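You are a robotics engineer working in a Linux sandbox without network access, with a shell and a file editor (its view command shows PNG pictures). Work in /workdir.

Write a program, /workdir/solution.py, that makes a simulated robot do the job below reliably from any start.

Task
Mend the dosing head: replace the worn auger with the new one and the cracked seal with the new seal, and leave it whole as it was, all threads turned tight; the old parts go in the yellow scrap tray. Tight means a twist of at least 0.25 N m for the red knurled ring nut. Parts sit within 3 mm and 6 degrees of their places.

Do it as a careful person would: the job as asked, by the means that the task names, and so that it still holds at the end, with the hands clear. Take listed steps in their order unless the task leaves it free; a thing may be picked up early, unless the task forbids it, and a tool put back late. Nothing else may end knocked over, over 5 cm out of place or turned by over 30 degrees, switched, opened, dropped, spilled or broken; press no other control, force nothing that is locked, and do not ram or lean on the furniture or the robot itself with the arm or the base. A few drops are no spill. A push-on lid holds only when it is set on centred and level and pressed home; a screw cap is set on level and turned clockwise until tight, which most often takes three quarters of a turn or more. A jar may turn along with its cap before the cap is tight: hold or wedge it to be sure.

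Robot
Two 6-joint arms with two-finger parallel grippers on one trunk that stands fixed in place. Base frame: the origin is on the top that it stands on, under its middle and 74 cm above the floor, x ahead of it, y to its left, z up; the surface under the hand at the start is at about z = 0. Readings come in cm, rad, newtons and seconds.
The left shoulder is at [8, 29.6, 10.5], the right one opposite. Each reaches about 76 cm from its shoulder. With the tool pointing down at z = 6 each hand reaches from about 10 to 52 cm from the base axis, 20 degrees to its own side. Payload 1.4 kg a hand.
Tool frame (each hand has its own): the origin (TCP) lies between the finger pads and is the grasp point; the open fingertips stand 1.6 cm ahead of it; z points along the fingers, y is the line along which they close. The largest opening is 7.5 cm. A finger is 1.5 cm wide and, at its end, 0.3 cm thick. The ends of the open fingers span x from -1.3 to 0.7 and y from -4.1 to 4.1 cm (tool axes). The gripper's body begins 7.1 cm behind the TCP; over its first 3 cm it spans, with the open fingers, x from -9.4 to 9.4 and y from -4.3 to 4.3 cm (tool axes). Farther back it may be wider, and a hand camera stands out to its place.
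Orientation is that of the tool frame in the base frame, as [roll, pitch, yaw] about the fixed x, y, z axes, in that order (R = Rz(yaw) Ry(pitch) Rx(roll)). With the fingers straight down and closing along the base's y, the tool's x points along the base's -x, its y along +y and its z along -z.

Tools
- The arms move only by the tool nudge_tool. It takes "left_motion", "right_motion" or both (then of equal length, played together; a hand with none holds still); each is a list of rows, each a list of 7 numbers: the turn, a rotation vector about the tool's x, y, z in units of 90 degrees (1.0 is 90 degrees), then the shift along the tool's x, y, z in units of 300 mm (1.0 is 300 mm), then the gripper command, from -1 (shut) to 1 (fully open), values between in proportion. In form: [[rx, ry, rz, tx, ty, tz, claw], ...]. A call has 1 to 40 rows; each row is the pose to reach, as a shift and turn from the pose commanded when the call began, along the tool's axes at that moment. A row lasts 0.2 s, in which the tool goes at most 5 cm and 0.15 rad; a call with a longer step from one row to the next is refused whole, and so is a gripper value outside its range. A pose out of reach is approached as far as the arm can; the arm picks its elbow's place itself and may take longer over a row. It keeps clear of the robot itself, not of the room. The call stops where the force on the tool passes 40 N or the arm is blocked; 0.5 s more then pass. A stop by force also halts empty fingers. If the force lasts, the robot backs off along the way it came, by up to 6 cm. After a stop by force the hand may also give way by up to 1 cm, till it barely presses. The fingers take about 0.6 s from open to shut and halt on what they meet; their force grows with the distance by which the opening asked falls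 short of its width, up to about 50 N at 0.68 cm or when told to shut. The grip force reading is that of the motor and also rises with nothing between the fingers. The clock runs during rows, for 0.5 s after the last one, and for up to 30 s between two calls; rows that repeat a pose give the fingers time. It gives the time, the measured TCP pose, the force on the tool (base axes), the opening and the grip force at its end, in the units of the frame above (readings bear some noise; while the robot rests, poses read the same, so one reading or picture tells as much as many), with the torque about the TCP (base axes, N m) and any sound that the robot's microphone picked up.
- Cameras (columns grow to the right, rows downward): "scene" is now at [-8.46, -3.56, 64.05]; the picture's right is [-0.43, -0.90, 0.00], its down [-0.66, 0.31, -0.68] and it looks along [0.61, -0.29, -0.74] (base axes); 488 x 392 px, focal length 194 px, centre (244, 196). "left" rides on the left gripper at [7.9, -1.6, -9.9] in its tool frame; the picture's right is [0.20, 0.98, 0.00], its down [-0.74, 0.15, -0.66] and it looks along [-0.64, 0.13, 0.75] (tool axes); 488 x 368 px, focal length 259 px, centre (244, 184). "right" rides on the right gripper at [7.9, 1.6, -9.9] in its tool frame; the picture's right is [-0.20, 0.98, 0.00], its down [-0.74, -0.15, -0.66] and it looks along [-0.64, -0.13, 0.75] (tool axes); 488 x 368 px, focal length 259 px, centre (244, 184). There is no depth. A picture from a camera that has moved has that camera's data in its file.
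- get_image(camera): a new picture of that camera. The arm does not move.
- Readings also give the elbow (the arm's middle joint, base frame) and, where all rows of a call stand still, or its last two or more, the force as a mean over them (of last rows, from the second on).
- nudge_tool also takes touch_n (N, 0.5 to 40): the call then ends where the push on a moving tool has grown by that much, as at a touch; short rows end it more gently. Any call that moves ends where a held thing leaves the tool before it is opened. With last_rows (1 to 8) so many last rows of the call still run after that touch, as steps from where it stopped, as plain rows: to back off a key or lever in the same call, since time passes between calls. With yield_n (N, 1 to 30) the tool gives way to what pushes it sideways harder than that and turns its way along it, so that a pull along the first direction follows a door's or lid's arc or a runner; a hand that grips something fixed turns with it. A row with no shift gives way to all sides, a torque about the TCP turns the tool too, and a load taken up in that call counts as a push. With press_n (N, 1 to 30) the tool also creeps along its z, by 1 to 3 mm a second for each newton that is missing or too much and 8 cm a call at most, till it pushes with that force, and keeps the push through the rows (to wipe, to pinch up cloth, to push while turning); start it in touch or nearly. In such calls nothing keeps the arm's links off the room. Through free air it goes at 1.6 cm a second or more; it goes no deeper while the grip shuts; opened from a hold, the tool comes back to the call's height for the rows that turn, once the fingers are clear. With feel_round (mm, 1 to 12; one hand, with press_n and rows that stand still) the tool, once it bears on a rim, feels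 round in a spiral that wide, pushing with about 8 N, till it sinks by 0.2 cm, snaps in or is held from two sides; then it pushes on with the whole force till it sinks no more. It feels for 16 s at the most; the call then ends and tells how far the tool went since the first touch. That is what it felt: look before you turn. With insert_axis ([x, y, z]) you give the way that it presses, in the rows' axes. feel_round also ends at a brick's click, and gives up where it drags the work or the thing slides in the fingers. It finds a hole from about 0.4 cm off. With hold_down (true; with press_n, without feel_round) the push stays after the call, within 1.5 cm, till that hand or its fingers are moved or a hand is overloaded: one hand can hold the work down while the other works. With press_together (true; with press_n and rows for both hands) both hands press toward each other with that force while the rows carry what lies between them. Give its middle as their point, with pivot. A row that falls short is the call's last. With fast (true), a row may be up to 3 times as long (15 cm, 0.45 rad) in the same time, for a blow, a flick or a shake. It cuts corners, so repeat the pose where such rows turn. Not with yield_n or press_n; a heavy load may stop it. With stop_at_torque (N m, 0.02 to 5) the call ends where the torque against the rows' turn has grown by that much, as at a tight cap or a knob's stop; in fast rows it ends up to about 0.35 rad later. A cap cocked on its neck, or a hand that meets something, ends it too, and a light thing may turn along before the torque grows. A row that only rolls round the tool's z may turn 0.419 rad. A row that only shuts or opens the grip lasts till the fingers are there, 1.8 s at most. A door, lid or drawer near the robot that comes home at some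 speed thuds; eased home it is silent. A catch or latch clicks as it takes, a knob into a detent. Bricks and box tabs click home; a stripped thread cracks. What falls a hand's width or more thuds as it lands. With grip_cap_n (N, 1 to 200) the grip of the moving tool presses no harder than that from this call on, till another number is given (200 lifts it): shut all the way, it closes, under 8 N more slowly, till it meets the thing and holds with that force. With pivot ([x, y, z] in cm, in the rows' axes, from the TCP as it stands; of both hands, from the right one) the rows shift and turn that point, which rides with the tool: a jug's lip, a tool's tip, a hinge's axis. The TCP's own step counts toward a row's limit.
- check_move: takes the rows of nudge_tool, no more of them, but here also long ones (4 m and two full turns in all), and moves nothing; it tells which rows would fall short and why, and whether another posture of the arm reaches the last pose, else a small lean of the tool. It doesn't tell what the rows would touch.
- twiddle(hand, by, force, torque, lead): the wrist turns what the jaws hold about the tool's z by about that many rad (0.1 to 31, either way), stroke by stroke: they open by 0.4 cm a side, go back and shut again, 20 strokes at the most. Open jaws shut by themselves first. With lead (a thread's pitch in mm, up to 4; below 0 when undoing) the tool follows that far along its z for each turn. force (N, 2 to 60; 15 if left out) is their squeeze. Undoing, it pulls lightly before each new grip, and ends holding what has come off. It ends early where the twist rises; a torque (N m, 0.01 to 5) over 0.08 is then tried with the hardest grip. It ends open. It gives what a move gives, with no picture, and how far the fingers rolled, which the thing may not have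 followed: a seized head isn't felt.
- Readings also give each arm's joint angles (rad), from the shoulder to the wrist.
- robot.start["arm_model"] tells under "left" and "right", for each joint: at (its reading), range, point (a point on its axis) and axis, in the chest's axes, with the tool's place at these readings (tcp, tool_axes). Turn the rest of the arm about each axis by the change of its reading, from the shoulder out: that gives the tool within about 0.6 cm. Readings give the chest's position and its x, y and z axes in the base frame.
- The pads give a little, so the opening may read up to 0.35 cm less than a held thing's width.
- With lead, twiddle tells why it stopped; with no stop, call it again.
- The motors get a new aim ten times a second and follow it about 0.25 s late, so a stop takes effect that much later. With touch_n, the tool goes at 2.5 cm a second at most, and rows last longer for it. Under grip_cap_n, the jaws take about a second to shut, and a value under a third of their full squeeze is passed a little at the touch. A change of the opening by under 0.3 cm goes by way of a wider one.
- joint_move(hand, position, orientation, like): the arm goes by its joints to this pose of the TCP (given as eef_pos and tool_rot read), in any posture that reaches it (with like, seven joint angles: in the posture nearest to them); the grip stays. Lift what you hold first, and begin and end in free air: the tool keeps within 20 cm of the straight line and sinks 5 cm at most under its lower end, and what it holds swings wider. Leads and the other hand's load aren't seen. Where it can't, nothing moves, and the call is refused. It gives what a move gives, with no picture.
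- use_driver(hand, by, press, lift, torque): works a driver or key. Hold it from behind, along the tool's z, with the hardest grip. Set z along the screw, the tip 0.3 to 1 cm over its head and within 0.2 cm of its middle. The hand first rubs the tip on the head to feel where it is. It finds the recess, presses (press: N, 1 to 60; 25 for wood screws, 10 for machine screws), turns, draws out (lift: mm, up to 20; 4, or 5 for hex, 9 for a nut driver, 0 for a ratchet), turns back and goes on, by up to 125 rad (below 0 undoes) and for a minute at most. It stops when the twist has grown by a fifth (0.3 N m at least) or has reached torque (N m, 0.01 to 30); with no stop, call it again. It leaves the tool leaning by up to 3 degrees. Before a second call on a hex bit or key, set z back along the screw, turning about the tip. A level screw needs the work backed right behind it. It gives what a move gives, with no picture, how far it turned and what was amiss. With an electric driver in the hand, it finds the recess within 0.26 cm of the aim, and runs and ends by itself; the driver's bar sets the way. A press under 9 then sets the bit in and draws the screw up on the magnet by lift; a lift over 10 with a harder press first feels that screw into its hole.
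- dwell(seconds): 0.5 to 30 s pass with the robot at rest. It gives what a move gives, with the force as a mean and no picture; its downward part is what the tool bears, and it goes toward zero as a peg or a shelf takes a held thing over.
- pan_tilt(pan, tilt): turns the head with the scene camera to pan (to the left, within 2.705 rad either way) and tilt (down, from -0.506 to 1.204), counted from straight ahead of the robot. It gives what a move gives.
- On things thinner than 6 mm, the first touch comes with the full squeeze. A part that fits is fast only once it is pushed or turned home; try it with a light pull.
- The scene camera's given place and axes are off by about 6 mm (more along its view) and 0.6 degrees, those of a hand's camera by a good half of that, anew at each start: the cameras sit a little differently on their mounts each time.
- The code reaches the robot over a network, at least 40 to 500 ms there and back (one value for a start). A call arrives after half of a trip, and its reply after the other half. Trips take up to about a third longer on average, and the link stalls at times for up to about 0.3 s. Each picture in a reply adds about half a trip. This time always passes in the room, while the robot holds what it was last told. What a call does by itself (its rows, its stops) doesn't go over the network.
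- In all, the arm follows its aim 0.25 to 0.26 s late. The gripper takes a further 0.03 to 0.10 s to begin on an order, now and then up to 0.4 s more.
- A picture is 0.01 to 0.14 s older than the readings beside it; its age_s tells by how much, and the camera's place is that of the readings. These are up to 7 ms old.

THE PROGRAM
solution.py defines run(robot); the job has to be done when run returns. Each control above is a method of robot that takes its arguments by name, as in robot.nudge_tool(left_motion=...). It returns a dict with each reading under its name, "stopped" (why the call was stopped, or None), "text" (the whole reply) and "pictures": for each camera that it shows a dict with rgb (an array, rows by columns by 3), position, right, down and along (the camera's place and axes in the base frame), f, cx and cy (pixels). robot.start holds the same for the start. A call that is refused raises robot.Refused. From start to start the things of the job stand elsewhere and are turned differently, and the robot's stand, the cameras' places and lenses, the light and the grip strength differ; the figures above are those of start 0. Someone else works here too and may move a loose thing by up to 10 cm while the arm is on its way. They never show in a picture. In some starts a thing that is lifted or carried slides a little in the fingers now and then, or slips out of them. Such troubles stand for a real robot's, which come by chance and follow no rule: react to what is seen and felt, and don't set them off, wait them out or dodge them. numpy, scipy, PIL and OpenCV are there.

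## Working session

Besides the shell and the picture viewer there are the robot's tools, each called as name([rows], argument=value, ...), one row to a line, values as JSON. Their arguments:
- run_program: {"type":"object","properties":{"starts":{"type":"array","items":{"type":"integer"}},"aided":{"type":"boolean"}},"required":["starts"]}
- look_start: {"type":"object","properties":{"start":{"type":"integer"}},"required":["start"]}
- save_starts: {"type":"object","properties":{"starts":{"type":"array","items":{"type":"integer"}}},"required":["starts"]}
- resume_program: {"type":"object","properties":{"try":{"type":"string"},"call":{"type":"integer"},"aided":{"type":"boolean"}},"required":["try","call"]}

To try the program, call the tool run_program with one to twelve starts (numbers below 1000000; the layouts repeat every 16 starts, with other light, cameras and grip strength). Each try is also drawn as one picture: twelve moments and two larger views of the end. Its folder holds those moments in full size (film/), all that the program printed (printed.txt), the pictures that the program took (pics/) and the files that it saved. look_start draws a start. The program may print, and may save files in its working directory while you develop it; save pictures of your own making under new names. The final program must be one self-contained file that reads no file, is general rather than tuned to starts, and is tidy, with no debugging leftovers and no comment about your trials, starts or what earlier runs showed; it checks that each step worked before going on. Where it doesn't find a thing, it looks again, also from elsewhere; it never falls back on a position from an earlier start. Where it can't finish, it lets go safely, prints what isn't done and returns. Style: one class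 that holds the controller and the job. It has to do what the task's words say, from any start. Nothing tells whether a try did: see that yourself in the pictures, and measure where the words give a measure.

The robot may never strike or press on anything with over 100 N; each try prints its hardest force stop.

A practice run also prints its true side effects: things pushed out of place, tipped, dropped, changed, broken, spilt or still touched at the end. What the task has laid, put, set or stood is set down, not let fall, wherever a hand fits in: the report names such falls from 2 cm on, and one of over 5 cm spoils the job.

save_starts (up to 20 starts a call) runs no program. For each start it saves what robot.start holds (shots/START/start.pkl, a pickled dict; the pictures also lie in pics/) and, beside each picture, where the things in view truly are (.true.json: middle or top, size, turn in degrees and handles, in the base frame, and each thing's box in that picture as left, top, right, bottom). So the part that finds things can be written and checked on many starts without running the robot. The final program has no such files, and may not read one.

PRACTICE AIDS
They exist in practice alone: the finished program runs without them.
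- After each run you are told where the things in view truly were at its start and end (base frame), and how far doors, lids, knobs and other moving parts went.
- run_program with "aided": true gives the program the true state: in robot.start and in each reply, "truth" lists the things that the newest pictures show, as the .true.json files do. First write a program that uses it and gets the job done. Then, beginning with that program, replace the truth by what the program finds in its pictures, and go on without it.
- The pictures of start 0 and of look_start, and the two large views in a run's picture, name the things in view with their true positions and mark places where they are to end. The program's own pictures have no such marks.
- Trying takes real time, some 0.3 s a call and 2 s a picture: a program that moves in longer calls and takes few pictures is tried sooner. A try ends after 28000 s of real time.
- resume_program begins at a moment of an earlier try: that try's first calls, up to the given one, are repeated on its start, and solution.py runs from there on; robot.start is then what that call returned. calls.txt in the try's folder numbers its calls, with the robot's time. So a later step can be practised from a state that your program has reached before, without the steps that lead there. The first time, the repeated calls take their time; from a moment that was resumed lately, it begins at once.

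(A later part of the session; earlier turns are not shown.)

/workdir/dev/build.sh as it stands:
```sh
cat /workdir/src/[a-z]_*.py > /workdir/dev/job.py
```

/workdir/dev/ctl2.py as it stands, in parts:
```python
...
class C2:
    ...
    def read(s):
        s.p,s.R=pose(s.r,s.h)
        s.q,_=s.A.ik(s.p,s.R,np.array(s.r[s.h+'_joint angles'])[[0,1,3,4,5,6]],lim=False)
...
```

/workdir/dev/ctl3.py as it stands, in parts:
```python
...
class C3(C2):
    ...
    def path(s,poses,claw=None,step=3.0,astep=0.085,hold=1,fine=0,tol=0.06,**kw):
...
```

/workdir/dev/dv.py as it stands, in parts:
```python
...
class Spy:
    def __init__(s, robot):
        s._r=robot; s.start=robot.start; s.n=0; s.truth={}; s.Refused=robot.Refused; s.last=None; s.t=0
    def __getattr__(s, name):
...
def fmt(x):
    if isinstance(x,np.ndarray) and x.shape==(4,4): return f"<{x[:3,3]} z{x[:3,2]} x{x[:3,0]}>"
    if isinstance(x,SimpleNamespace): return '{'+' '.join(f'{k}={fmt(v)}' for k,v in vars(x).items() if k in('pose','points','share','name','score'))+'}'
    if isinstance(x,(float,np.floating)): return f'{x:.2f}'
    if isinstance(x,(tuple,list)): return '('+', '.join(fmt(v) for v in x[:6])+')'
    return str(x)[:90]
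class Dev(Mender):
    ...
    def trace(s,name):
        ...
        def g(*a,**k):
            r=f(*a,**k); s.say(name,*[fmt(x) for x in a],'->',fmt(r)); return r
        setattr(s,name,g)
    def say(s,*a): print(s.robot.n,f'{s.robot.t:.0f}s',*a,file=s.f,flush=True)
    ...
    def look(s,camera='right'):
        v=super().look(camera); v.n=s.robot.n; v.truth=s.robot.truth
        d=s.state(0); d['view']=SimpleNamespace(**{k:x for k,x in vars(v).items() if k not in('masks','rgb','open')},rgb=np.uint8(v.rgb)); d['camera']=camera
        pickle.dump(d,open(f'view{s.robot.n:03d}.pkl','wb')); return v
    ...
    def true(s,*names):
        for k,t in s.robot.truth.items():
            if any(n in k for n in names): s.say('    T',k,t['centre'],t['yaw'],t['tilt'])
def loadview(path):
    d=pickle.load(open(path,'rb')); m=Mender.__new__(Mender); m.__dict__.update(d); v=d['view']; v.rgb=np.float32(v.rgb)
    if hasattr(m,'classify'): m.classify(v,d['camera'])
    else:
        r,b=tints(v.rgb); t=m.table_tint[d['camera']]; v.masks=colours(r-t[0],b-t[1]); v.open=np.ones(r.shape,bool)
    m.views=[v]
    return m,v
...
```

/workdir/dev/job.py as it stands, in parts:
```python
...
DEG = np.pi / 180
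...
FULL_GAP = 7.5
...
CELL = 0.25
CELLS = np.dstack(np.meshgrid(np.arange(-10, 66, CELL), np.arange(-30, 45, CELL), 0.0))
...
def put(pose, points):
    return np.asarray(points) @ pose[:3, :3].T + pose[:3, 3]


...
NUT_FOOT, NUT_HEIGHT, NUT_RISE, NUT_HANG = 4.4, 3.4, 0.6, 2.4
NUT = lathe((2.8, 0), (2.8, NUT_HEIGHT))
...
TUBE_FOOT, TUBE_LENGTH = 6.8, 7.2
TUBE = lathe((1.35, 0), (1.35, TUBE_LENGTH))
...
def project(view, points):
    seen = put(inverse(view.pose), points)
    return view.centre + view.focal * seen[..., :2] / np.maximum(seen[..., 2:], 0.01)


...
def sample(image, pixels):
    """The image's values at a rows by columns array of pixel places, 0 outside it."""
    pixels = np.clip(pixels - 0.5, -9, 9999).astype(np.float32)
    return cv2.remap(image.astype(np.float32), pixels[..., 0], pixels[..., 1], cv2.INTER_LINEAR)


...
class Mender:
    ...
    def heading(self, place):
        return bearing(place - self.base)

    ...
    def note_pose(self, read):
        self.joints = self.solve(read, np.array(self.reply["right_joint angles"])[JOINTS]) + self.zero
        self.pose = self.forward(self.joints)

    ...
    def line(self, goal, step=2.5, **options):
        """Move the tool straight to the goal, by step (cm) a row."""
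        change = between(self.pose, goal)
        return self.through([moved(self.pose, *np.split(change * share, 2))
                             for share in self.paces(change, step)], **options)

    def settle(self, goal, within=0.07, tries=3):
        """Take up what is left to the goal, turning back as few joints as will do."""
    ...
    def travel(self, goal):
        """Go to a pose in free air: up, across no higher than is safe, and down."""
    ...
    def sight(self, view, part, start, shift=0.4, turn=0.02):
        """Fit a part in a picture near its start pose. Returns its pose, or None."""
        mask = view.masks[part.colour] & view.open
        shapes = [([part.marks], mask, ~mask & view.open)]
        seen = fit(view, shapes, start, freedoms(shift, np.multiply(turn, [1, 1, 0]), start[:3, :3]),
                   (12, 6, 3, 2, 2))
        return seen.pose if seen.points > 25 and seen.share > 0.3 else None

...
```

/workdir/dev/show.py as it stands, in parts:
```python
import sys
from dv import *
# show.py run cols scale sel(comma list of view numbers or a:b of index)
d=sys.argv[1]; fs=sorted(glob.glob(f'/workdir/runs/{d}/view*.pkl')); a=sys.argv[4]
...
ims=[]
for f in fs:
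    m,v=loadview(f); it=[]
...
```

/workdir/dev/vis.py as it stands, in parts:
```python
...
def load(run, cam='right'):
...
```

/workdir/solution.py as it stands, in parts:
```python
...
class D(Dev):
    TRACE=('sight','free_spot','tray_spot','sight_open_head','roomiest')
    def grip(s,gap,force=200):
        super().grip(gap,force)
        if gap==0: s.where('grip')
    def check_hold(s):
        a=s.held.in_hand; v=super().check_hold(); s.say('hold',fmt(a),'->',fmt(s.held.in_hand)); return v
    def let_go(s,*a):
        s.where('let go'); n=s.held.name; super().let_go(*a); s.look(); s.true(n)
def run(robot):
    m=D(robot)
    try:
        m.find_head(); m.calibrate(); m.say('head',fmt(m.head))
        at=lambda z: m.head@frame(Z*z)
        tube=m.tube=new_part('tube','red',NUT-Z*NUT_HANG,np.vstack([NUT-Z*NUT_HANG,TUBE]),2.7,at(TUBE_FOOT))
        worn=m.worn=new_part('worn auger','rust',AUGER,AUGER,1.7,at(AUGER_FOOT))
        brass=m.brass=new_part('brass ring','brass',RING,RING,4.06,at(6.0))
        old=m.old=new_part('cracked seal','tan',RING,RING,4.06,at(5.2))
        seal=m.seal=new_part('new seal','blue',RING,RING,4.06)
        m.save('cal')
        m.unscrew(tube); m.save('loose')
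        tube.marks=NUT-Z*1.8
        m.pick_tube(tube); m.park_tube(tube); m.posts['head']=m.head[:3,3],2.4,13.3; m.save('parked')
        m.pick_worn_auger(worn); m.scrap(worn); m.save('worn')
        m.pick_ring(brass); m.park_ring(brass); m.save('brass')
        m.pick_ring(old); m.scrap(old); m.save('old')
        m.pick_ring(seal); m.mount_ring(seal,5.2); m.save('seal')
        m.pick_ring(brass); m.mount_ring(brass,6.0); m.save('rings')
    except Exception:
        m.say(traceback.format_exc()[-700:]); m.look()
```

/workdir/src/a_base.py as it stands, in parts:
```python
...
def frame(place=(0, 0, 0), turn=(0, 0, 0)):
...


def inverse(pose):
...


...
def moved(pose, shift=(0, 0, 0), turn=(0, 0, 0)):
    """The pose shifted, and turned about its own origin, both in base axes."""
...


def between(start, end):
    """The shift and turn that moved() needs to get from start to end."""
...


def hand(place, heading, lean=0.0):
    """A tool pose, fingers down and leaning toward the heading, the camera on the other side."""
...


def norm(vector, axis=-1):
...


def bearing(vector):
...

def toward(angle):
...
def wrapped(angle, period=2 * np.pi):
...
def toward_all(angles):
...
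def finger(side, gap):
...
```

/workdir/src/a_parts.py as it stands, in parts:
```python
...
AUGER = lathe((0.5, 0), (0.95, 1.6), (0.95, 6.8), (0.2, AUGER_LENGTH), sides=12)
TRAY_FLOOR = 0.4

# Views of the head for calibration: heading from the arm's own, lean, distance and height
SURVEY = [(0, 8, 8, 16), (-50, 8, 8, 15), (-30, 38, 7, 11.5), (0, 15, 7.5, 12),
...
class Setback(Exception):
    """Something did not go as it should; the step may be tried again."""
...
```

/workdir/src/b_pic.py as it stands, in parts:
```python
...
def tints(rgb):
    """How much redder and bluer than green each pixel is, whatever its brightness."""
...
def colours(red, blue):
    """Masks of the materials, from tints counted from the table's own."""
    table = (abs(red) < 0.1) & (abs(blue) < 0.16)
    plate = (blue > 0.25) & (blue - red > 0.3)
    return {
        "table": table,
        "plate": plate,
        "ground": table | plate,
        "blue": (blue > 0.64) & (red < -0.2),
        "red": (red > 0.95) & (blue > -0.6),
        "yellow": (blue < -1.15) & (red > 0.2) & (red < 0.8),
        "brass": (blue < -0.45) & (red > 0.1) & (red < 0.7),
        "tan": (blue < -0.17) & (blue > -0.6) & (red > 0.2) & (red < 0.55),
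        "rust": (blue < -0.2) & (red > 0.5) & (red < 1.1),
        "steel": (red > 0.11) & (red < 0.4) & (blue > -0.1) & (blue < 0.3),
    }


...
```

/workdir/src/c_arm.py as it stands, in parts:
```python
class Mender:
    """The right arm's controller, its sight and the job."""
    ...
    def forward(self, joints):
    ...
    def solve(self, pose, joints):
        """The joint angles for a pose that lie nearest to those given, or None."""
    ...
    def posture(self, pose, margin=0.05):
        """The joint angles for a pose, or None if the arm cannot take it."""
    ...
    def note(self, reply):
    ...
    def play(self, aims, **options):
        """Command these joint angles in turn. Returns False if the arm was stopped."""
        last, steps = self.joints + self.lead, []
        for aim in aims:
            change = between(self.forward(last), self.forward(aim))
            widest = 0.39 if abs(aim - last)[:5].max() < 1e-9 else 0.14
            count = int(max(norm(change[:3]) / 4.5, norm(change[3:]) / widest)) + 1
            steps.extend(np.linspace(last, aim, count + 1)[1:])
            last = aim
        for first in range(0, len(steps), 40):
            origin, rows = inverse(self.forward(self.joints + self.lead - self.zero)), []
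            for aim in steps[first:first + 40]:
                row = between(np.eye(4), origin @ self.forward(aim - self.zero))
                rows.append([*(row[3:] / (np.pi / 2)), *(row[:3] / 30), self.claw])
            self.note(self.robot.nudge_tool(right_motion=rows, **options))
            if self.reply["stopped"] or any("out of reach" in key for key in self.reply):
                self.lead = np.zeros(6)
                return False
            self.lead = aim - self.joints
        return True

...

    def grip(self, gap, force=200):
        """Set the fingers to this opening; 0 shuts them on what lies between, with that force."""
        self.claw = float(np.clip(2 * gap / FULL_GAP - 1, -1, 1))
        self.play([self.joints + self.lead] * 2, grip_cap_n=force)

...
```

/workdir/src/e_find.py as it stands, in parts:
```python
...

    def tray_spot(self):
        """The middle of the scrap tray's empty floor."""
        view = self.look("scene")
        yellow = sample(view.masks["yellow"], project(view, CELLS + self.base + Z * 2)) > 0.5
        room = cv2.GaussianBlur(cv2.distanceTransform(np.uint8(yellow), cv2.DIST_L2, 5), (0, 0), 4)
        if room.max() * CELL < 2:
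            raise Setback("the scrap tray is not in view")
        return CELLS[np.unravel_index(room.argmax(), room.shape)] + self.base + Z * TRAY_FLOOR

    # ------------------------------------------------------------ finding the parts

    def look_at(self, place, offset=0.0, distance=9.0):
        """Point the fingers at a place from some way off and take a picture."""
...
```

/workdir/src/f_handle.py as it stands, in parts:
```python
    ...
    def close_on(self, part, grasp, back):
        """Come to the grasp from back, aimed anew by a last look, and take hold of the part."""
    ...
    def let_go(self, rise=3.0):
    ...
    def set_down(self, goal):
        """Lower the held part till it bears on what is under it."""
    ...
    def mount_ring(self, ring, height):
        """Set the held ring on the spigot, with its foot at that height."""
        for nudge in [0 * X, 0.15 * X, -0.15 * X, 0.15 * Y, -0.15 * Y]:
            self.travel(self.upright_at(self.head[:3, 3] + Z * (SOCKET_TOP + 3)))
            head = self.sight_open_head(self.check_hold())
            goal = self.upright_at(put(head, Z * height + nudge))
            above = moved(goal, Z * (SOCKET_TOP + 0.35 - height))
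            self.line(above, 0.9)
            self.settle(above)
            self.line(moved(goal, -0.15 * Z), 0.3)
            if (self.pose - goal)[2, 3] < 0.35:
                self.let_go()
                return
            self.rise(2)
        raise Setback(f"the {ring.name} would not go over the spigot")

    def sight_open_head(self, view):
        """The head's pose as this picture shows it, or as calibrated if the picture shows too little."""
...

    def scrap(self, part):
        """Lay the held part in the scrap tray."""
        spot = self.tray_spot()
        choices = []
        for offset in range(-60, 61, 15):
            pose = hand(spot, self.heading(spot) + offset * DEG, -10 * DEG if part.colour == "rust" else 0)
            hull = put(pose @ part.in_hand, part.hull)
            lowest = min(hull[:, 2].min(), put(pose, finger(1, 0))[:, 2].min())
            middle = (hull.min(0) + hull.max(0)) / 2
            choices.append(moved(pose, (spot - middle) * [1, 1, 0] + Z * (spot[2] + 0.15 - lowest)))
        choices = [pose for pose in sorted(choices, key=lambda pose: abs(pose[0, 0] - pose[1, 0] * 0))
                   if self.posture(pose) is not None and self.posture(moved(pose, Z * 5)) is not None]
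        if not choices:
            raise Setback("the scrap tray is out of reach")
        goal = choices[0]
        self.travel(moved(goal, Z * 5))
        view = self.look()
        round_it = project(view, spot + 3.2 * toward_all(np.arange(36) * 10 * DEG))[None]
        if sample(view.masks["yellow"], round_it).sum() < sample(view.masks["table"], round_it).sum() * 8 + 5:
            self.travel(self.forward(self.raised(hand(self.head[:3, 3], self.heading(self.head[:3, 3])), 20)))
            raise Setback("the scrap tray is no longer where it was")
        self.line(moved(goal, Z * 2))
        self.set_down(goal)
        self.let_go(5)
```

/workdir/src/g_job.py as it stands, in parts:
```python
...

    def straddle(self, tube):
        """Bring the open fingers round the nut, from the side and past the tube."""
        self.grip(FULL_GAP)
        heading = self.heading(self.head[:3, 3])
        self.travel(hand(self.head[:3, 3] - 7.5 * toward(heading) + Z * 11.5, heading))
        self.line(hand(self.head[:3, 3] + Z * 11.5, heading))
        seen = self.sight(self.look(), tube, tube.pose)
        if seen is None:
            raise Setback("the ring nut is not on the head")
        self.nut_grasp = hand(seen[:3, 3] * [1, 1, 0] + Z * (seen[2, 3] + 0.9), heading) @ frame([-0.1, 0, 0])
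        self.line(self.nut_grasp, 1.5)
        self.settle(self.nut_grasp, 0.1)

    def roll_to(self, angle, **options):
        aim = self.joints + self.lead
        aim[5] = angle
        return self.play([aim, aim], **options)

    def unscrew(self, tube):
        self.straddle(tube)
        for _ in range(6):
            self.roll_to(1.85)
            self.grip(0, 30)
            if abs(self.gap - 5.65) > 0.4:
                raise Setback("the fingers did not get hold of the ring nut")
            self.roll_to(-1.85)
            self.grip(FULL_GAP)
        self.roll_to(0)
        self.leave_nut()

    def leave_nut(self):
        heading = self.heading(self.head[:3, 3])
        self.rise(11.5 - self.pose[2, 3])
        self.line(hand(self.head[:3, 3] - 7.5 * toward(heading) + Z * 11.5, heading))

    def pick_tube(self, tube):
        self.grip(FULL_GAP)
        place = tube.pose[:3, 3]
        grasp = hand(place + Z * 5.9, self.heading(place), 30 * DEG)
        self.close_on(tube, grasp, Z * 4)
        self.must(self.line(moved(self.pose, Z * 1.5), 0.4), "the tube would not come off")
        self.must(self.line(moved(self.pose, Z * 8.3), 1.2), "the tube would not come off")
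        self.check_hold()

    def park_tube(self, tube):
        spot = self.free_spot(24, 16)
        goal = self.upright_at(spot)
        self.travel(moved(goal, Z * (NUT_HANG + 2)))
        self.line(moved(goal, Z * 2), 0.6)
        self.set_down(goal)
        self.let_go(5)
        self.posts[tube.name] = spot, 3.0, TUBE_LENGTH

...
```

View /workdir/pics/z.png

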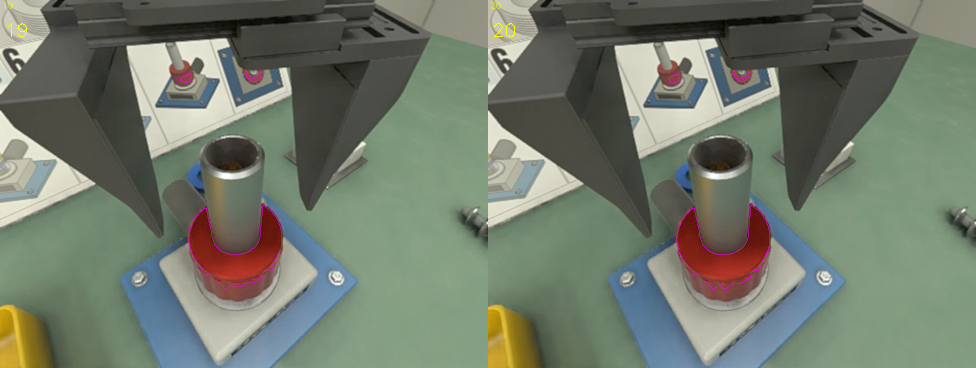

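```bash
cd /workdir/dev; python - <<'E'
from dv import *
m,v=loadview('../runs/019_start7/view019.pkl'); r,b=tints(v.rgb); t=m.table_tint['right']; r=(r-t[0])[::-1,::-1]; b=(b-t[1])[::-1,::-1]
print(r[262:312:3,235]); print(b[262:312:3,235])
print(fmt(m.sight_open_head(v)), fmt(m.head))
E
cd ..; python - <<'E'
s=open('src/b_pic.py').read()
s=s.replace('"red": (red > 0.95) & (blue > -0.6)','"red": (red > 0.65) & (blue > -0.2 - 0.6 * (red - 0.65))')
open('src/b_pic.py','w').write(s)
s=open('src/g_job.py').read()
a=s.index("        seen = self.sight(self.look(), tube"); b=s.index("    def roll_to")
s=s[:a]+'''        head = self.sight_plate(self.look())
        grasp = hand(put(head, Z * (NUT_FOOT + 3.3)), heading)
        self.line(grasp, 1.5)
        self.settle(grasp, 0.1)

'''+s[b:]
s=s.replace('''        grasp = hand(place + Z * 5.9, self.heading(place), 30 * DEG)
        self.close_on(tube, grasp, Z * 4)
''','''        drop = NUT_HANG - NUT_RISE if place[2] > NUT_FOOT else 0.0
        grasp = hand(place + Z * (drop + 5.9), self.heading(place), 30 * DEG)
        self.close_on(tube, grasp, Z * 4)
        tube.in_hand = tube.in_hand @ frame(Z * (drop - NUT_HANG))
''')
s=s.replace('''        self.travel(moved(goal, Z * (NUT_HANG + 2)))
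        self.line(moved(goal, Z * 2), 0.6)
        self.set_down(goal)
''','''        self.travel(moved(goal, Z * 2))
        self.line(moved(goal, Z * (2 - NUT_HANG)), 0.6)
        self.set_down(moved(goal, -Z * NUT_HANG))
        tube.in_hand = tube.in_hand @ frame(Z * NUT_HANG)
''')
s=s.replace("        self.roll_to(0)\n","        self.roll_to(0)\n        tube.pose = self.head @ frame(Z * (NUT_FOOT + NUT_RISE))\n").replace("def straddle(self, tube)","def straddle(self)").replace("self.straddle(tube)","self.straddle()")
open('src/g_job.py','w').write(s)
s=open('src/f_handle.py').read().replace('sight_open_head','sight_plate'); open('src/f_handle.py','w').write(s)
s=open('solution.py').read().replace('sight_open_head','sight_plate').replace("NUT-Z*NUT_HANG,np.vstack([NUT-Z*NUT_HANG,TUBE]),2.7,at(TUBE_FOOT)","NUT,np.vstack([NUT,TUBE+Z*NUT_HANG]),2.7,at(NUT_FOOT)").replace("        tube.marks=NUT-Z*1.8\n","")
open('solution.py','w').write(s)
s=open('dev/dv.py').read()
s=s.replace("r=f(*a,**k); s.say(name,*[fmt(x) for x in a],'->',fmt(r)); return r","r=f(*a,**k); s.say(name,*[getattr(x,'name',None) or fmt(x) for x in a if not hasattr(x,'rgb') and not isinstance(x,list)],'->',fmt(r)); return r")
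s=s.replace('''return f"<{x[:3,3]} z{x[:3,2]} x{x[:3,0]}>"''','''return "<%.2f %.2f %.2f|z %.2f %.2f %.2f|x@%.0f>"%(*x[:3,3],*x[:3,2],np.degrees(bearing(x[:3,0])))''')
open('dev/dv.py','w').write(s)
E
sh dev/build.sh
```

```text
[1.74 1.74 1.73 1.72 1.73 1.61 1.28 1.32 1.   0.93 0.92 0.89 0.84 0.45 0.24 0.22 0.2 ]
[-0.17 -0.13 -0.09 -0.12 -0.11 -0.07  0.07  0.03  0.09  0.08  0.09  0.1   0.09  0.15  0.18  0.19  0.14]
<[ 33.52 -20.05   0.2 ] z[0. 0. 1.] x[ 0.71 -0.7  -0.  ]> <[ 33.78 -19.96   0.  ] z[0. 0. 1.] x[ 0.71 -0.7   0.  ]>
```

run_program(starts=[7], aided=true)

```text
start 7: the program ran to its end; ended at 47 s after 25 calls; force stops 0; side effects: dh tube is still touched; picture: runs/020_start7/film.png
truly, at the start (base frame, cm): new seal middle [44.6, -15.1, 0.4], turned 55.0 degrees; dosing tube middle [33.6, -20.2, 10.4], turned -45.0 degrees; new auger middle [39.9, -42.6, 1.0], turned 118.0 degrees; red knurled ring nut middle [33.6, -20.2, 6.1], turned -45.0 degrees; yellow scrap tray top [18.7, -4.6, 0.4], turned -45.0 degrees; nail brush middle [38.9, 29.0, 1.7], turned -53.0 degrees; auger holder middle [49.5, -28.3, 1.3], turned -45.0 degrees; torch middle [26.2, 38.9, 2.2], turned -31.0 degrees; leaflet middle [54.9, -2.8, 13.3], turned -44.0 degrees; yellow scrap tray middle [18.7, -4.6, 1.8], turned -45.0 degrees
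truly, at the end (base frame, cm): new seal middle [44.6, -15.1, 0.4], turned 55.0 degrees; dosing tube middle [33.6, -20.2, 10.4], turned -45.0 degrees; new auger middle [39.9, -42.6, 1.0], turned 118.0 degrees; red knurled ring nut middle [33.6, -20.2, 6.1], turned -45.0 degrees; yellow scrap tray top [18.7, -4.6, 0.4], turned -45.0 degrees; nail brush middle [38.9, 29.0, 1.7], turned -53.0 degrees; auger holder middle [49.5, -28.3, 1.3], turned -45.0 degrees; yellow scrap tray middle [18.7, -4.6, 1.8], turned -45.0 degrees; torch middle [26.2, 38.9, 2.2], turned -31.0 degrees; leaflet middle [54.9, -2.8, 13.3], turned -44.0 degrees
```

```bash
cd /workdir; cat runs/020*/dev.txt
```

```text
15 30s head <33.74 -19.98 0.00|z 0.00 0.00 1.00|x@-44>
15 30s SAVED cal
19 40s sight_plate -> <33.47 -20.09 0.23|z 0.00 0.00 1.00|x@-44>
23 46s in roll_to
    return self.play([aim, aim], **options)
           ~~~~~~~~~^^^^^^^^^^^^^^^^^^^^^^^
  File "/workdir/dev/dv.py", line 45, in play
    r=super().play(aims,**o)
  File "/workdir/dev/job.py", line 395, in play
    self.note(self.robot.nudge_tool(right_motion=rows, **options))
              ~~~~~~~~~~~~~~~~~~~~~^^^^^^^^^^^^^^^^^^^^^^^^^^^^^^
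  File "/workdir/dev/dv.py", line 12, in call
    r=f(**kw); s.n+=1; s.t=r.get('time_s',s.t)
    return self._answer()
           ~~~~~~~~~~~~^^
Refused: row 1 steps farther than a row can; nothing moved
```

```bash
cd /workdir; python - <<'E'
s=open('src/c_arm.py').read()
s=s.replace('''            widest = 0.39 if abs(aim - last)[:5].max() < 1e-9 else 0.14
            count = int(max(norm(change[:3]) / 4.5, norm(change[3:]) / widest)) + 1
''','''            only_rolls = abs(aim - last)[:5].max() < 1e-9
            turns = abs(aim - last)[5] / 0.39 if only_rolls else norm(change[3:]) / 0.14
            count = int(max(norm(change[:3]) / 4.5, turns)) + 1
''')
open('src/c_arm.py','w').write(s)
E
sh dev/build.sh; tail -5 runs/020*/calls.txt | cut -c1-200; cd dev; python show.py 020_start7 2 1 -2: red
```

```text
20 42.1 s nudge_tool
21 43.3 s nudge_tool
22 44.6 s nudge_tool
23 45.8 s nudge_tool
24 46.5 s get_image
```

View /workdir/pics/z.png

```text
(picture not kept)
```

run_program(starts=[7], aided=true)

```text
start 7: the program ran to its end; ended at 47 s after 25 calls; force stops 0; side effects: dh tube is still touched; picture: runs/021_start7/film.png
truly, at the start (base frame, cm): new seal middle [44.6, -15.1, 0.4], turned 55.0 degrees; dosing tube middle [33.6, -20.2, 10.4], turned -45.0 degrees; new auger middle [39.9, -42.6, 1.0], turned 118.0 degrees; red knurled ring nut middle [33.6, -20.2, 6.1], turned -45.0 degrees; yellow scrap tray top [18.7, -4.6, 0.4], turned -45.0 degrees; nail brush middle [38.9, 29.0, 1.7], turned -53.0 degrees; auger holder middle [49.5, -28.3, 1.3], turned -45.0 degrees; torch middle [26.2, 38.9, 2.2], turned -31.0 degrees; leaflet middle [54.9, -2.8, 13.3], turned -44.0 degrees; yellow scrap tray middle [18.7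, -4.6, 1.8], turned -45.0 degrees
truly, at the end (base frame, cm): new seal middle [44.6, -15.1, 0.4], turned 55.0 degrees; dosing tube middle [33.6, -20.2, 10.4], turned -45.0 degrees; new auger middle [39.9, -42.6, 1.0], turned 118.0 degrees; red knurled ring nut middle [33.6, -20.2, 6.1], turned -45.0 degrees; yellow scrap tray top [18.7, -4.6, 0.4], turned -45.0 degrees; nail brush middle [38.9, 29.0, 1.7], turned -53.0 degrees; auger holder middle [49.5, -28.3, 1.3], turned -45.0 degrees; yellow scrap tray middle [18.7, -4.6, 1.8], turned -45.0 degrees; torch middle [26.2, 38.9, 2.2], turned -31.0 degrees; leaflet middle [54.9, -2.8, 13.3], turned -44.0 degrees
```

```bash
cd /workdir; cat runs/021*/dev.txt
```

```text
15 30s head <33.79 -19.98 0.00|z 0.00 0.00 1.00|x@-44>
15 30s SAVED cal
19 40s sight_plate -> <33.52 -20.05 0.18|z 0.00 -0.00 1.00|x@-44>
23 46s in roll_to
    return self.play([aim, aim], **options)
           ~~~~~~~~~^^^^^^^^^^^^^^^^^^^^^^^
  File "/workdir/dev/dv.py", line 45, in play
    r=super().play(aims,**o)
  File "/workdir/dev/job.py", line 396, in play
    self.note(self.robot.nudge_tool(right_motion=rows, **options))
              ~~~~~~~~~~~~~~~~~~~~~^^^^^^^^^^^^^^^^^^^^^^^^^^^^^^
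  File "/workdir/dev/dv.py", line 12, in call
    r=f(**kw); s.n+=1; s.t=r.get('time_s',s.t)
    return self._answer()
           ~~~~~~~~~~~~^^
Refused: row 1 steps farther than a row can; nothing moved
```

```bash
cd /workdir; python - <<'E'
import sys; sys.path.insert(0,'dev')
from dv import *
m,v=loadview('runs/021_start7/view024.pkl'); print(fmt(m.pose), m.lead, m.force)
j=m.joints.copy(); j[5]+=0.39; print(between(np.eye(4),inverse(m.pose)@m.forward(j))*1000)
s=open('src/g_job.py').read()
s=s.replace("NUT_FOOT + 3.3","NUT_FOOT + 3.85")
s=s.replace('''        aim = self.joints + self.lead
        aim[5] = angle
        return self.play([aim, aim], **options)
''','''        """Turn the last joint alone to that angle. Returns False if it was stopped."""
        turn = angle - self.joints[5] - self.lead[5]
        shares = np.r_[np.linspace(0, 1, int(abs(turn) / step) + 2)[1:], 1]
        rows = [[0, 0, turn * share / (np.pi / 2), 0, 0, 0, self.claw] for share in shares]
        aim = self.joints + self.lead + turn * np.eye(6)[5]
        self.note(self.robot.nudge_tool(right_motion=rows, **options))
        self.lead = np.zeros(6) if self.reply["stopped"] else aim - self.joints
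        return not self.reply["stopped"]
''').replace("def roll_to(self, angle, **options)","def roll_to(self, angle, step=0.39, **options)")
open('src/g_job.py','w').write(s)
s=open('src/c_arm.py').read()
s=s.replace('''            only_rolls = abs(aim - last)[:5].max() < 1e-9
            turns = abs(aim - last)[5] / 0.39 if only_rolls else norm(change[3:]) / 0.14
            count = int(max(norm(change[:3]) / 4.5, turns)) + 1
''','''            count = int(max(norm(change[:3]) / 4.5, norm(change[3:]) / 0.14)) + 1
''')
open('src/c_arm.py','w').write(s)
print(m.axes[5]@m.model_tool[:3,2])
E
sh dev/build.sh; sed -i 's/    def let_go(s,\*a):/    def roll_to(s,*a,**k):\n        r=super().roll_to(*a,**k); s.where("roll",s.joints[5].round(2),s.lead*1000); return r\n    def let_go(s,*a):/' solution.py
```

```text
<33.67 -20.08 7.84|z 0.00 -0.00 -1.00|x@-161> [-0.    0.01  0.02  0.02  0.01  0.01] [0.3 1.1 4.7]
[-328.63 1672.4    -0.02   -0.      0.01  390.  ]
0.9999999999065645
```

run_program(starts=[7], aided=true)

```text
start 7: the program ran to its end; ended at 156 s after 77 calls; force stops 0; side effects: dh auger old is still touched; picture: runs/022_start7/film.png
truly, at the start (base frame, cm): new seal middle [44.6, -15.1, 0.4], turned 55.0 degrees; dosing tube middle [33.6, -20.2, 10.4], turned -45.0 degrees; new auger middle [39.9, -42.6, 1.0], turned 118.0 degrees; red knurled ring nut middle [33.6, -20.2, 6.1], turned -45.0 degrees; yellow scrap tray top [18.7, -4.6, 0.4], turned -45.0 degrees; nail brush middle [38.9, 29.0, 1.7], turned -53.0 degrees; auger holder middle [49.5, -28.3, 1.3], turned -45.0 degrees; torch middle [26.2, 38.9, 2.2], turned -31.0 degrees; leaflet middle [54.9, -2.8, 13.3], turned -44.0 degrees; yellow scrap tray middle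 [18.7, -4.6, 1.8], turned -45.0 degrees
truly, at the end (base frame, cm): new seal middle [44.6, -15.1, 0.4], turned 55.0 degrees; brass backing ring middle [33.6, -20.1, 6.4], turned -45.0 degrees; dosing tube middle [29.6, -35.5, 3.6], turned -75.0 degrees; new auger middle [39.9, -42.6, 1.0], turned 118.0 degrees; red knurled ring nut middle [29.5, -35.5, 1.7], turned 99.0 degrees; worn auger middle [33.4, -20.2, 10.3], turned -44.0 degrees; cracked seal middle [33.6, -20.1, 5.6], turned -45.0 degrees; yellow scrap tray top [18.7, -4.6, 0.4], turned -45.0 degrees; nail brush middle [38.9, 29.0, 1.7], turned -53.0 degrees; auger holder middle [49.5, -28.3, 1.3], turned -45.0 degrees; torch middle [26.2, 38.9, 2.2], turned -31.0 degrees; yellow scrap tray middle [18.7, -4.6, 1.8], turned -45.0 degrees; leaflet middle [54.9, -2.8, 13.3], turned -44.0 degrees
```

```bash
cd /workdir; cat runs/022*/dev.txt
```

```text
15 30s head <33.76 -19.96 0.00|z 0.00 0.00 1.00|x@-44>
15 30s SAVED cal
19 40s sight_plate -> <33.46 -19.94 0.20|z 0.00 -0.00 1.00|x@-44>
24 48s roll 1.66 [ 144.55  184.16 -209.34   16.49  -13.64  192.64] <33.65 -19.99 8.46|z 0.00 0.01 -1.00|x@96> F [2.6 1.3 0. ] T [-0.06, 0.04, 0.03] gap 7.51
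25 50s grip <33.87 -19.96 8.34|z 0.01 0.01 -1.00|x@94> F [2.72 1.02 0.8 ] T [-0.16, 0.32, 0.11] gap 5.69
26 53s roll -1.64 [-152.33  185.46 -205.14   26.21   -2.13 -207.95] <33.82 -19.76 8.51|z 0.01 0.03 -1.00|x@-58> F [-1.   0.1  1.3] T [0.4, -0.45, -0.07] gap 5.67
28 57s roll 1.66 [ 139.96  185.72 -210.33   16.84   -3.62  185.14] <33.58 -19.70 8.52|z 0.00 0.02 -1.00|x@96> F [2.  0.8 0.6] T [0.03, 0.02, 0.01] gap 7.44
29 60s grip <33.86 -19.66 8.48|z 0.01 0.02 -1.00|x@94> F [1.93 1.04 0.38] T [-0.06, -0.06, 0.06] gap 5.74
30 63s roll -1.67 [-145.03  190.39 -213.05   33.05  -11.69 -183.57] <34.01 -20.07 8.49|z 0.02 0.02 -1.00|x@-57> F [-0.5 -0.3  0.7] T [0.22, -0.38, -0.05] gap 5.65
32 68s roll 1.66 [ 141.81  188.24 -211.52   17.44  -14.9   189.93] <33.61 -19.94 8.51|z 0.01 0.01 -1.00|x@96> F [2.1 0.3 0.2] T [-0.01, 0.05, 0.02] gap 7.46
33 70s grip <33.84 -19.91 8.42|z 0.01 0.01 -1.00|x@94> F [1.17 0.7  0.22] T [-0.04, -0.17, 0.02] gap 5.71
34 73s roll -1.64 [-149.82  187.66 -208.69   30.67   -3.93 -207.42] <33.87 -19.85 8.49|z 0.01 0.02 -1.00|x@-58> F [ 1.2 -0.5  1.4] T [0.16, -0.18, -0.07] gap 5.71
36 77s roll 1.66 [ 140.7   187.3  -214.89   21.61   -5.82  187.87] <33.58 -19.76 8.44|z 0.00 0.02 -1.00|x@96> F [2.1 0.2 1.3] T [-0.04, 0.03, -0.01] gap 7.49
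37 80s grip <33.85 -19.79 8.43|z 0.01 0.02 -1.00|x@94> F [1.98 0.82 0.74] T [0.0, -0.13, 0.06] gap 5.7
38 82s roll -1.65 [-147.39  187.23 -210.33   33.1    -8.9  -204.95] <33.95 -19.98 8.45|z 0.02 0.02 -1.00|x@-58> F [ 0.7 -0.7  0.9] T [0.16, -0.23, -0.04] gap 5.74
40 87s roll 1.66 [ 140.03  187.5  -213.45   17.47  -10.59  186.15] <33.54 -19.83 8.46|z 0.00 0.01 -1.00|x@96> F [2.1 0.5 1.1] T [-0.06, 0.04, 0.02] gap 7.49
41 89s grip <33.85 -19.79 8.46|z 0.01 0.01 -1.00|x@94> F [1.82 0.88 0.91] T [-0.09, 0.13, 0.07] gap 5.7
42 92s roll -1.65 [-149.62  183.54 -202.27   23.87  -11.23 -204.21] <33.95 -19.95 8.56|z 0.01 0.02 -1.00|x@-58> F [1.5 0.  1.6] T [0.19, -0.07, -0.04] gap 5.65
44 96s roll 1.67 [ 141.78  183.47 -207.71   19.63  -11.98  184.93] <33.77 -19.86 8.49|z 0.01 0.01 -1.00|x@96> F [2.2 0.6 1. ] T [-0.04, 0.01, 0.01] gap 7.47
45 98s grip <33.86 -19.88 8.48|z 0.01 0.01 -1.00|x@94> F [2.46 0.65 0.87] T [0.0, 0.24, 0.04] gap 5.71
46 102s roll -1.65 [-149.13  187.15 -204.48   22.01   -4.22 -196.74] <33.84 -19.89 8.57|z 0.01 0.02 -1.00|x@-57> F [1.7 1.9 2.9] T [-0.02, 0.06, -0.05] gap 5.71
48 105s roll -0.04 [ -7.2   19.88 -15.11  12.29  -5.6   36.18] <33.55 -19.99 8.42|z 0.02 0.02 -1.00|x@-158> F [-2.3 -0.2 -1.1] T [0.05, -0.06, 0.03] gap 7.47
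50 109s SAVED loose
53 114s sight tube <33.76 -19.96 5.00|z 0.00 0.00 1.00|x@-44> (0.40, 0.40, 0.25) -> <33.68 -19.98 5.04|z -0.01 0.00 1.00|x@-44>
56 119s grip <33.76 -19.90 12.74|z 0.48 0.17 -0.86|x@-160> F [1.67 0.66 1.32] T [-0.08, 0.01, -0.01] gap 2.63
59 124s hold <4.29 -0.06 7.11|z -0.50 0.01 -0.87|x@-113> -> <4.17 -0.01 7.16|z -0.49 0.00 -0.87|x@-113>
59 124s free_spot 24 16 -> [ 29.5  -35.51   0.  ]
62 134s let go <29.84 -35.44 5.91|z 0.49 -0.11 -0.86|x@166> F [-2.5  1.6  3. ] T [0.0, 0.11, -0.05] gap 2.63
65 138s     T dosing tube [29.6, -35.5, 3.6] -75.0 0
65 138s SAVED parked
73 152s grip <33.74 -20.01 11.77|z 0.72 0.27 -0.64|x@-161> F [1.04 0.75 0.39] T [-0.02, -0.01, -0.01] gap 1.81
76 154s Traceback (most recent call last):
  File "solution.py", line 27, in run
    m.pick_worn_auger(worn); m.scrap(worn); m.save('worn')
                             ~~~~~~~^^^^^^
  File "/workdir/dev/job.py", line 869, in scrap
    spot = self.tray_spot()
  File "/workdir/dev/dv.py", line 33, in g
    r=f(*a,**k); s.say(name,*[getattr(x,'name',None) or fmt(x) for x in a if not hasattr(x,'rgb') and not isinstance(x,list)],'->',fmt(r)); return r
  File "/workdir/dev/job.py", line 692, in tray_spot
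    raise Setback("the scrap tray is not in view")
job.Setback: the scrap tray is not in view
```

```bash
cd /workdir/dev; python - <<'E'
from dv import *
np.set_printoptions(precision=3)
m,v=loadview('../runs/022_start7/view019.pkl')
print(m.pivots,m.axes,m.model_tool,sep='\n'); print(put(inverse(m.model_tool),m.pivots[3:]))
print(m.reply['right_joint angles'],m.joints-m.zero)
E
python show.py 022_start7 3 1 -6: yellow
```

```text
[[  6.   -30.01   6.4 ]
 [  8.   -29.99  10.49]
 [ 19.26 -29.88  34.37]
 [ 44.4  -29.65  36.46]
 [ 48.28 -29.62  29.02]
 [ 44.29 -29.6   25.53]]
[[ 0.     0.     1.   ]
 [-0.009  1.     0.   ]
 [-0.009  1.     0.   ]
 [-0.009  1.     0.   ]
 [-1.    -0.009  0.01 ]
 [-0.01   0.014 -1.   ]]
[[ -1.      0.007  -0.01   39.76 ]
 [  0.007   1.      0.014 -29.39 ]
 [  0.01    0.014  -1.     12.48 ]
 [  0.      0.      0.      1.   ]]
[[ -4.397   0.107 -24.027]
 [ -8.352   0.061 -16.627]
 [ -4.398   0.004 -13.097]]
[0.349, 0.251, 0.0, 1.588, 1.314, 1.588, 0.009] [0.35  0.253 1.586 1.315 1.589 0.008]
```

View /workdir/pics/z.png

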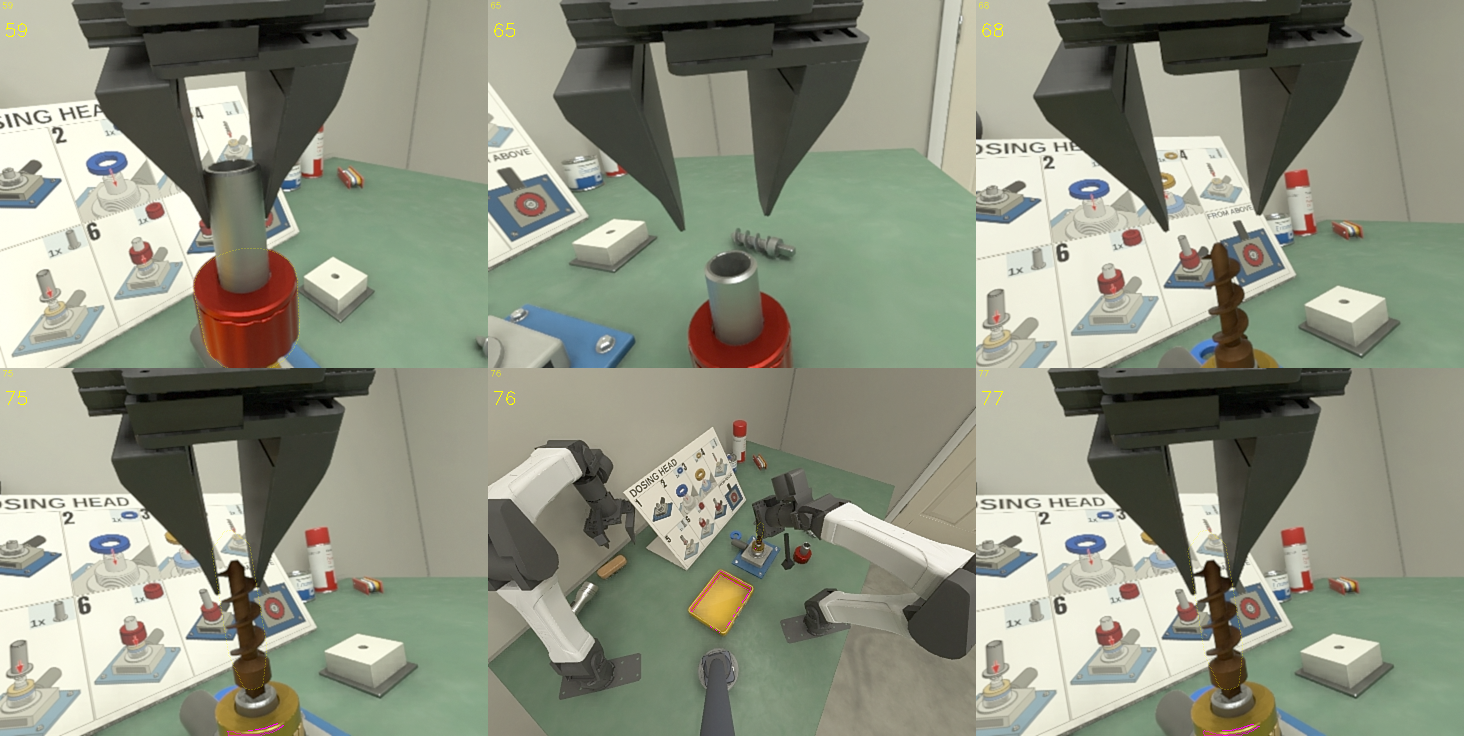

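```bash
cd /workdir; python - <<'E'
s=open('src/g_job.py').read()
a=s.index("    def roll_to"); b=s.index("    def leave_nut")
s=s[:a]+'''    def unscrew(self, tube):
        self.straddle()
        self.roll(STROKE / 2)
        for stroke in range(6):
            self.grip(0, 30)
            if abs(self.gap - 5.65) > 0.4:
                raise Setback("the fingers did not get hold of the ring nut")
            self.roll(-STROKE)
            self.grip(FULL_GAP)
            self.roll(STROKE if stroke < 5 else STROKE / 2)
        tube.pose = self.head @ frame(Z * (NUT_FOOT + NUT_RISE))
        self.leave_nut()

'''+s[b:]
open('src/g_job.py','w').write(s)
s=open('src/c_arm.py').read()
s=s.replace('''    def grip(self''','''    def roll(self, angle, step=0.39, **options):
        """Turn the tool about its own z. Returns False if it was stopped."""
        angles = np.r_[np.linspace(0, angle, int(abs(angle) / step) + 2)[1:], angle]
        rows = [[0, 0, turn / (np.pi / 2), 0, 0, 0, self.claw] for turn in angles]
        aim = self.joints + self.lead - self.zero
        start = self.forward(aim)
        self.note(self.robot.nudge_tool(right_motion=rows, **options))
        aim = self.solve(start @ frame(turn=angle * Z), self.joints - self.zero)
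        stopped = self.reply["stopped"] or aim is None
        self.lead = np.zeros(6) if stopped else aim + self.zero - self.joints
        return not stopped

    def grip(self''').replace('''        aim = self.joints + self.lead - self.zero
        start = self.forward(aim)
''','''        start = self.forward(self.joints + self.lead - self.zero)
''')
open('src/c_arm.py','w').write(s)
s=open('src/a_parts.py').read()
s=s.replace("TRAY_FLOOR = 0.4\n","TRAY_FLOOR = 0.4\nSTROKE = 3.7                    # how far the wrist turns the nut at a time\n")
open('src/a_parts.py','w').write(s)
s=open('src/e_find.py').read()
a=s.index("    def tray_spot"); b=s.index("    # ------------------------------------------------------------ finding the parts")
s=s[:a]+'''    def find_tray(self):
        """The middle of the scrap tray's floor, and the heading of its long sides."""
        view = self.look("scene")
        places = CELLS + self.base + Z * 2.5
        yellow = np.uint8(sample(view.masks["yellow"], project(view, places)) > 0.5)
        patches = cv2.findContours(cv2.dilate(yellow, np.ones((3, 3))), cv2.RETR_EXTERNAL, cv2.CHAIN_APPROX_SIMPLE)[0]
        for middle, sides, angle in map(cv2.minAreaRect, patches):
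            if 11 < min(sides) * CELL < 17 and 14 < max(sides) * CELL < 21:
                place = places[round(middle[1]), round(middle[0])] * [1, 1, 0] + Z * TRAY_FLOOR
                return place, (angle + 90 * (sides[1] > sides[0])) * DEG
        raise Setback("the scrap tray is not in view")

'''+s[b:]
open('src/e_find.py','w').write(s)
s=open('src/f_handle.py').read()
a=s.index("    def scrap(")
s=s[:a]+'''    def scrap(self, part, end):
        """Lay the held part in the scrap tray, toward its near (-1) or far (1) end."""
        middle, length = self.find_tray()
        along = toward(length) * np.sign(toward(length) @ (middle - self.base))
        spot = middle + end * 3 * along
        across = self.heading(spot) + wrapped(length + np.pi / 2 - self.heading(spot), np.pi)
        for heading in (across, self.heading(spot)):
            goal = hand(spot, heading, -10 * DEG if part.colour == "rust" else 0)
            hull = put(goal @ part.in_hand, part.hull)
            lowest = min(hull[:, 2].min(), put(goal, finger(1, 0))[:, 2].min())
            shift = spot - (hull.min(0) + hull.max(0)) / 2
            goal = moved(goal, [*shift[:2], spot[2] + 0.15 - lowest])
            if self.posture(goal) is not None and self.posture(moved(goal, Z * 5)) is not None:
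                break
        self.travel(moved(goal, Z * 5))
        view = self.look()
        round_it = project(view, spot + 3 * toward_all(np.arange(36) * 10 * DEG))[None]
        if sample(view.masks["table"], round_it).sum() > 2:
            self.look_at(self.head[:3, 3] + Z * 9)
            raise Setback("the scrap tray is no longer where it was")
        self.line(moved(goal, Z * 2))
        self.set_down(goal)
        self.let_go(5)
'''
open('src/f_handle.py','w').write(s)
s=open('dev/dv.py').read()
s=s.replace("            return r\n        return call","""            else: print(s.n,name,'%.0fs'%s.t,r.get('right_eef_pos'),r.get('right_tool_rot'),'F',r.get('right_mean force',r.get('right_wrist_force')),'T',r.get('right_torque'),'gap',r.get('right_finger_gap'),r.get('right_finger_force'),r.get('stopped') or '',*[f'{k}:{v}' for k,v in r.items() if 'sound' in k or 'reach' in k],file=s.log,flush=True)
            return r
        return call""").replace("s.last=None; s.t=0","s.last=None; s.t=0; s.log=open('moves.txt','w')")
open('dev/dv.py','w').write(s)
s=open('solution.py').read()
s=s.replace("'tray_spot'","'find_tray'").replace("m.scrap(worn)","m.scrap(worn,1)").replace("m.scrap(old)","m.scrap(old,-1)")
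a=s.index("    def roll_to"); b=s.index("    def let_go"); s=s[:a]+s[b:]
s=s.replace("if gap==0: s.where","if gap==0 and force==200: s.where")
open('solution.py','w').write(s)
E
sh dev/build.sh; cd dev; python - <<'E'
from dv import *
import json
for st in range(16):
    S=pickle.load(open(f'../shots/{st}/start.pkl','rb'))
    class R:
        start=S
        def get_image(s,camera): return S
    m=Mender(R()); T=[t for t in json.load(open(glob.glob(f'../shots/{st}/pics/*scene*.true.json')[0]))['things'] if 'tray' in t['name']][0]
    p,a=m.find_tray(); print(st,(p-T['top'])[:2],round(np.degrees(wrapped(a,np.pi))-T['yaw']),end=' | ')
E
```

```text
Traceback (most recent call last):
  File "<stdin>", line 9, in <module>
  File "/workdir/dev/job.py", line 708, in find_tray
    raise Setback("the scrap tray is not in view")
job.Setback: the scrap tray is not in view
```

run_program(starts=[7,2], aided=true)

```text
start 7: the program ran to its end; ended at 305 s after 165 calls; force stops 0; side effects: dh seal is still touched; picture: runs/023_start7/film.png
truly, at the start (base frame, cm): new seal middle [44.6, -15.1, 0.4], turned 55.0 degrees; dosing tube middle [33.6, -20.2, 10.4], turned -45.0 degrees; new auger middle [39.9, -42.6, 1.0], turned 118.0 degrees; red knurled ring nut middle [33.6, -20.2, 6.1], turned -45.0 degrees; yellow scrap tray top [18.7, -4.6, 0.4], turned -45.0 degrees; nail brush middle [38.9, 29.0, 1.7], turned -53.0 degrees; auger holder middle [49.5, -28.3, 1.3], turned -45.0 degrees; torch middle [26.2, 38.9, 2.2], turned -31.0 degrees; leaflet middle [54.9, -2.8, 13.3], turned -44.0 degrees; yellow scrap tray middle [18.7, -4.6, 1.8], turned -45.0 degrees
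truly, at the end (base frame, cm): new seal middle [33.2, -20.4, 9.3], turned 51.0 degrees; dosing tube middle [29.5, -35.5, 3.6], turned -82.0 degrees; new auger middle [39.9, -42.6, 1.0], turned 118.0 degrees; red knurled ring nut middle [29.5, -35.4, 1.7], turned -56.0 degrees; worn auger middle [15.8, -3.1, 1.4], turned -44.0 degrees; cracked seal middle [20.0, -6.5, 0.8], turned -19.0 degrees; yellow scrap tray top [18.7, -4.6, 0.4], turned -45.0 degrees; nail brush middle [38.9, 29.0, 1.7], turned -53.0 degrees; auger holder middle [49.5, -28.3, 1.3], turned -45.0 degrees; torch middle [26.2, 38.9, 2.2], turned -31.0 degrees; yellow scrap tray middle [18.7, -4.6, 1.8], turned -45.0 degrees; leaflet middle [54.9, -2.8, 13.3], turned -44.0 degrees

start 2: the program ran to its end; ended at 295 s after 183 calls; force stops 0; side effects: none; picture: runs/023_start2/film.png
truly, at the start (base frame, cm): new seal middle [34.7, -40.7, 0.4], turned 63.0 degrees; dosing tube middle [33.6, -20.2, 10.4], turned -45.0 degrees; new auger middle [30.3, -31.7, 1.0], turned -52.0 degrees; red knurled ring nut middle [33.6, -20.2, 6.1], turned -45.0 degrees; yellow scrap tray top [18.7, -4.6, 0.4], turned -45.0 degrees; nail brush middle [38.9, 29.0, 1.7], turned -53.0 degrees; auger holder middle [49.5, -28.3, 1.3], turned -45.0 degrees; torch middle [26.2, 38.9, 2.2], turned -31.0 degrees; leaflet middle [58.4, -8.5, 13.3], turned -29.0 degrees; yellow scrap tray middle [18.7, -4.6, 1.8], turned -45.0 degrees
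truly, at the end (base frame, cm): new seal middle [33.6, -20.1, 5.6], turned 104.0 degrees; brass backing ring middle [33.6, -20.2, 6.4], turned -41.0 degrees; new auger middle [30.3, -31.7, 1.0], turned -52.0 degrees; worn auger middle [18.1, -3.6, 1.3], turned -43.0 degrees; cracked seal middle [22.3, -6.8, 0.8], turned -17.0 degrees; yellow scrap tray top [18.7, -4.6, 0.4], turned -45.0 degrees; nail brush middle [38.9, 29.0, 1.7], turned -53.0 degrees; auger holder middle [49.5, -28.3, 1.3], turned -45.0 degrees; torch middle [26.2, 38.9, 2.2], turned -31.0 degrees; yellow scrap tray middle [18.7, -4.6, 1.8], turned -45.0 degrees; leaflet middle [58.4, -8.5, 13.3], turned -29.0 degrees
```

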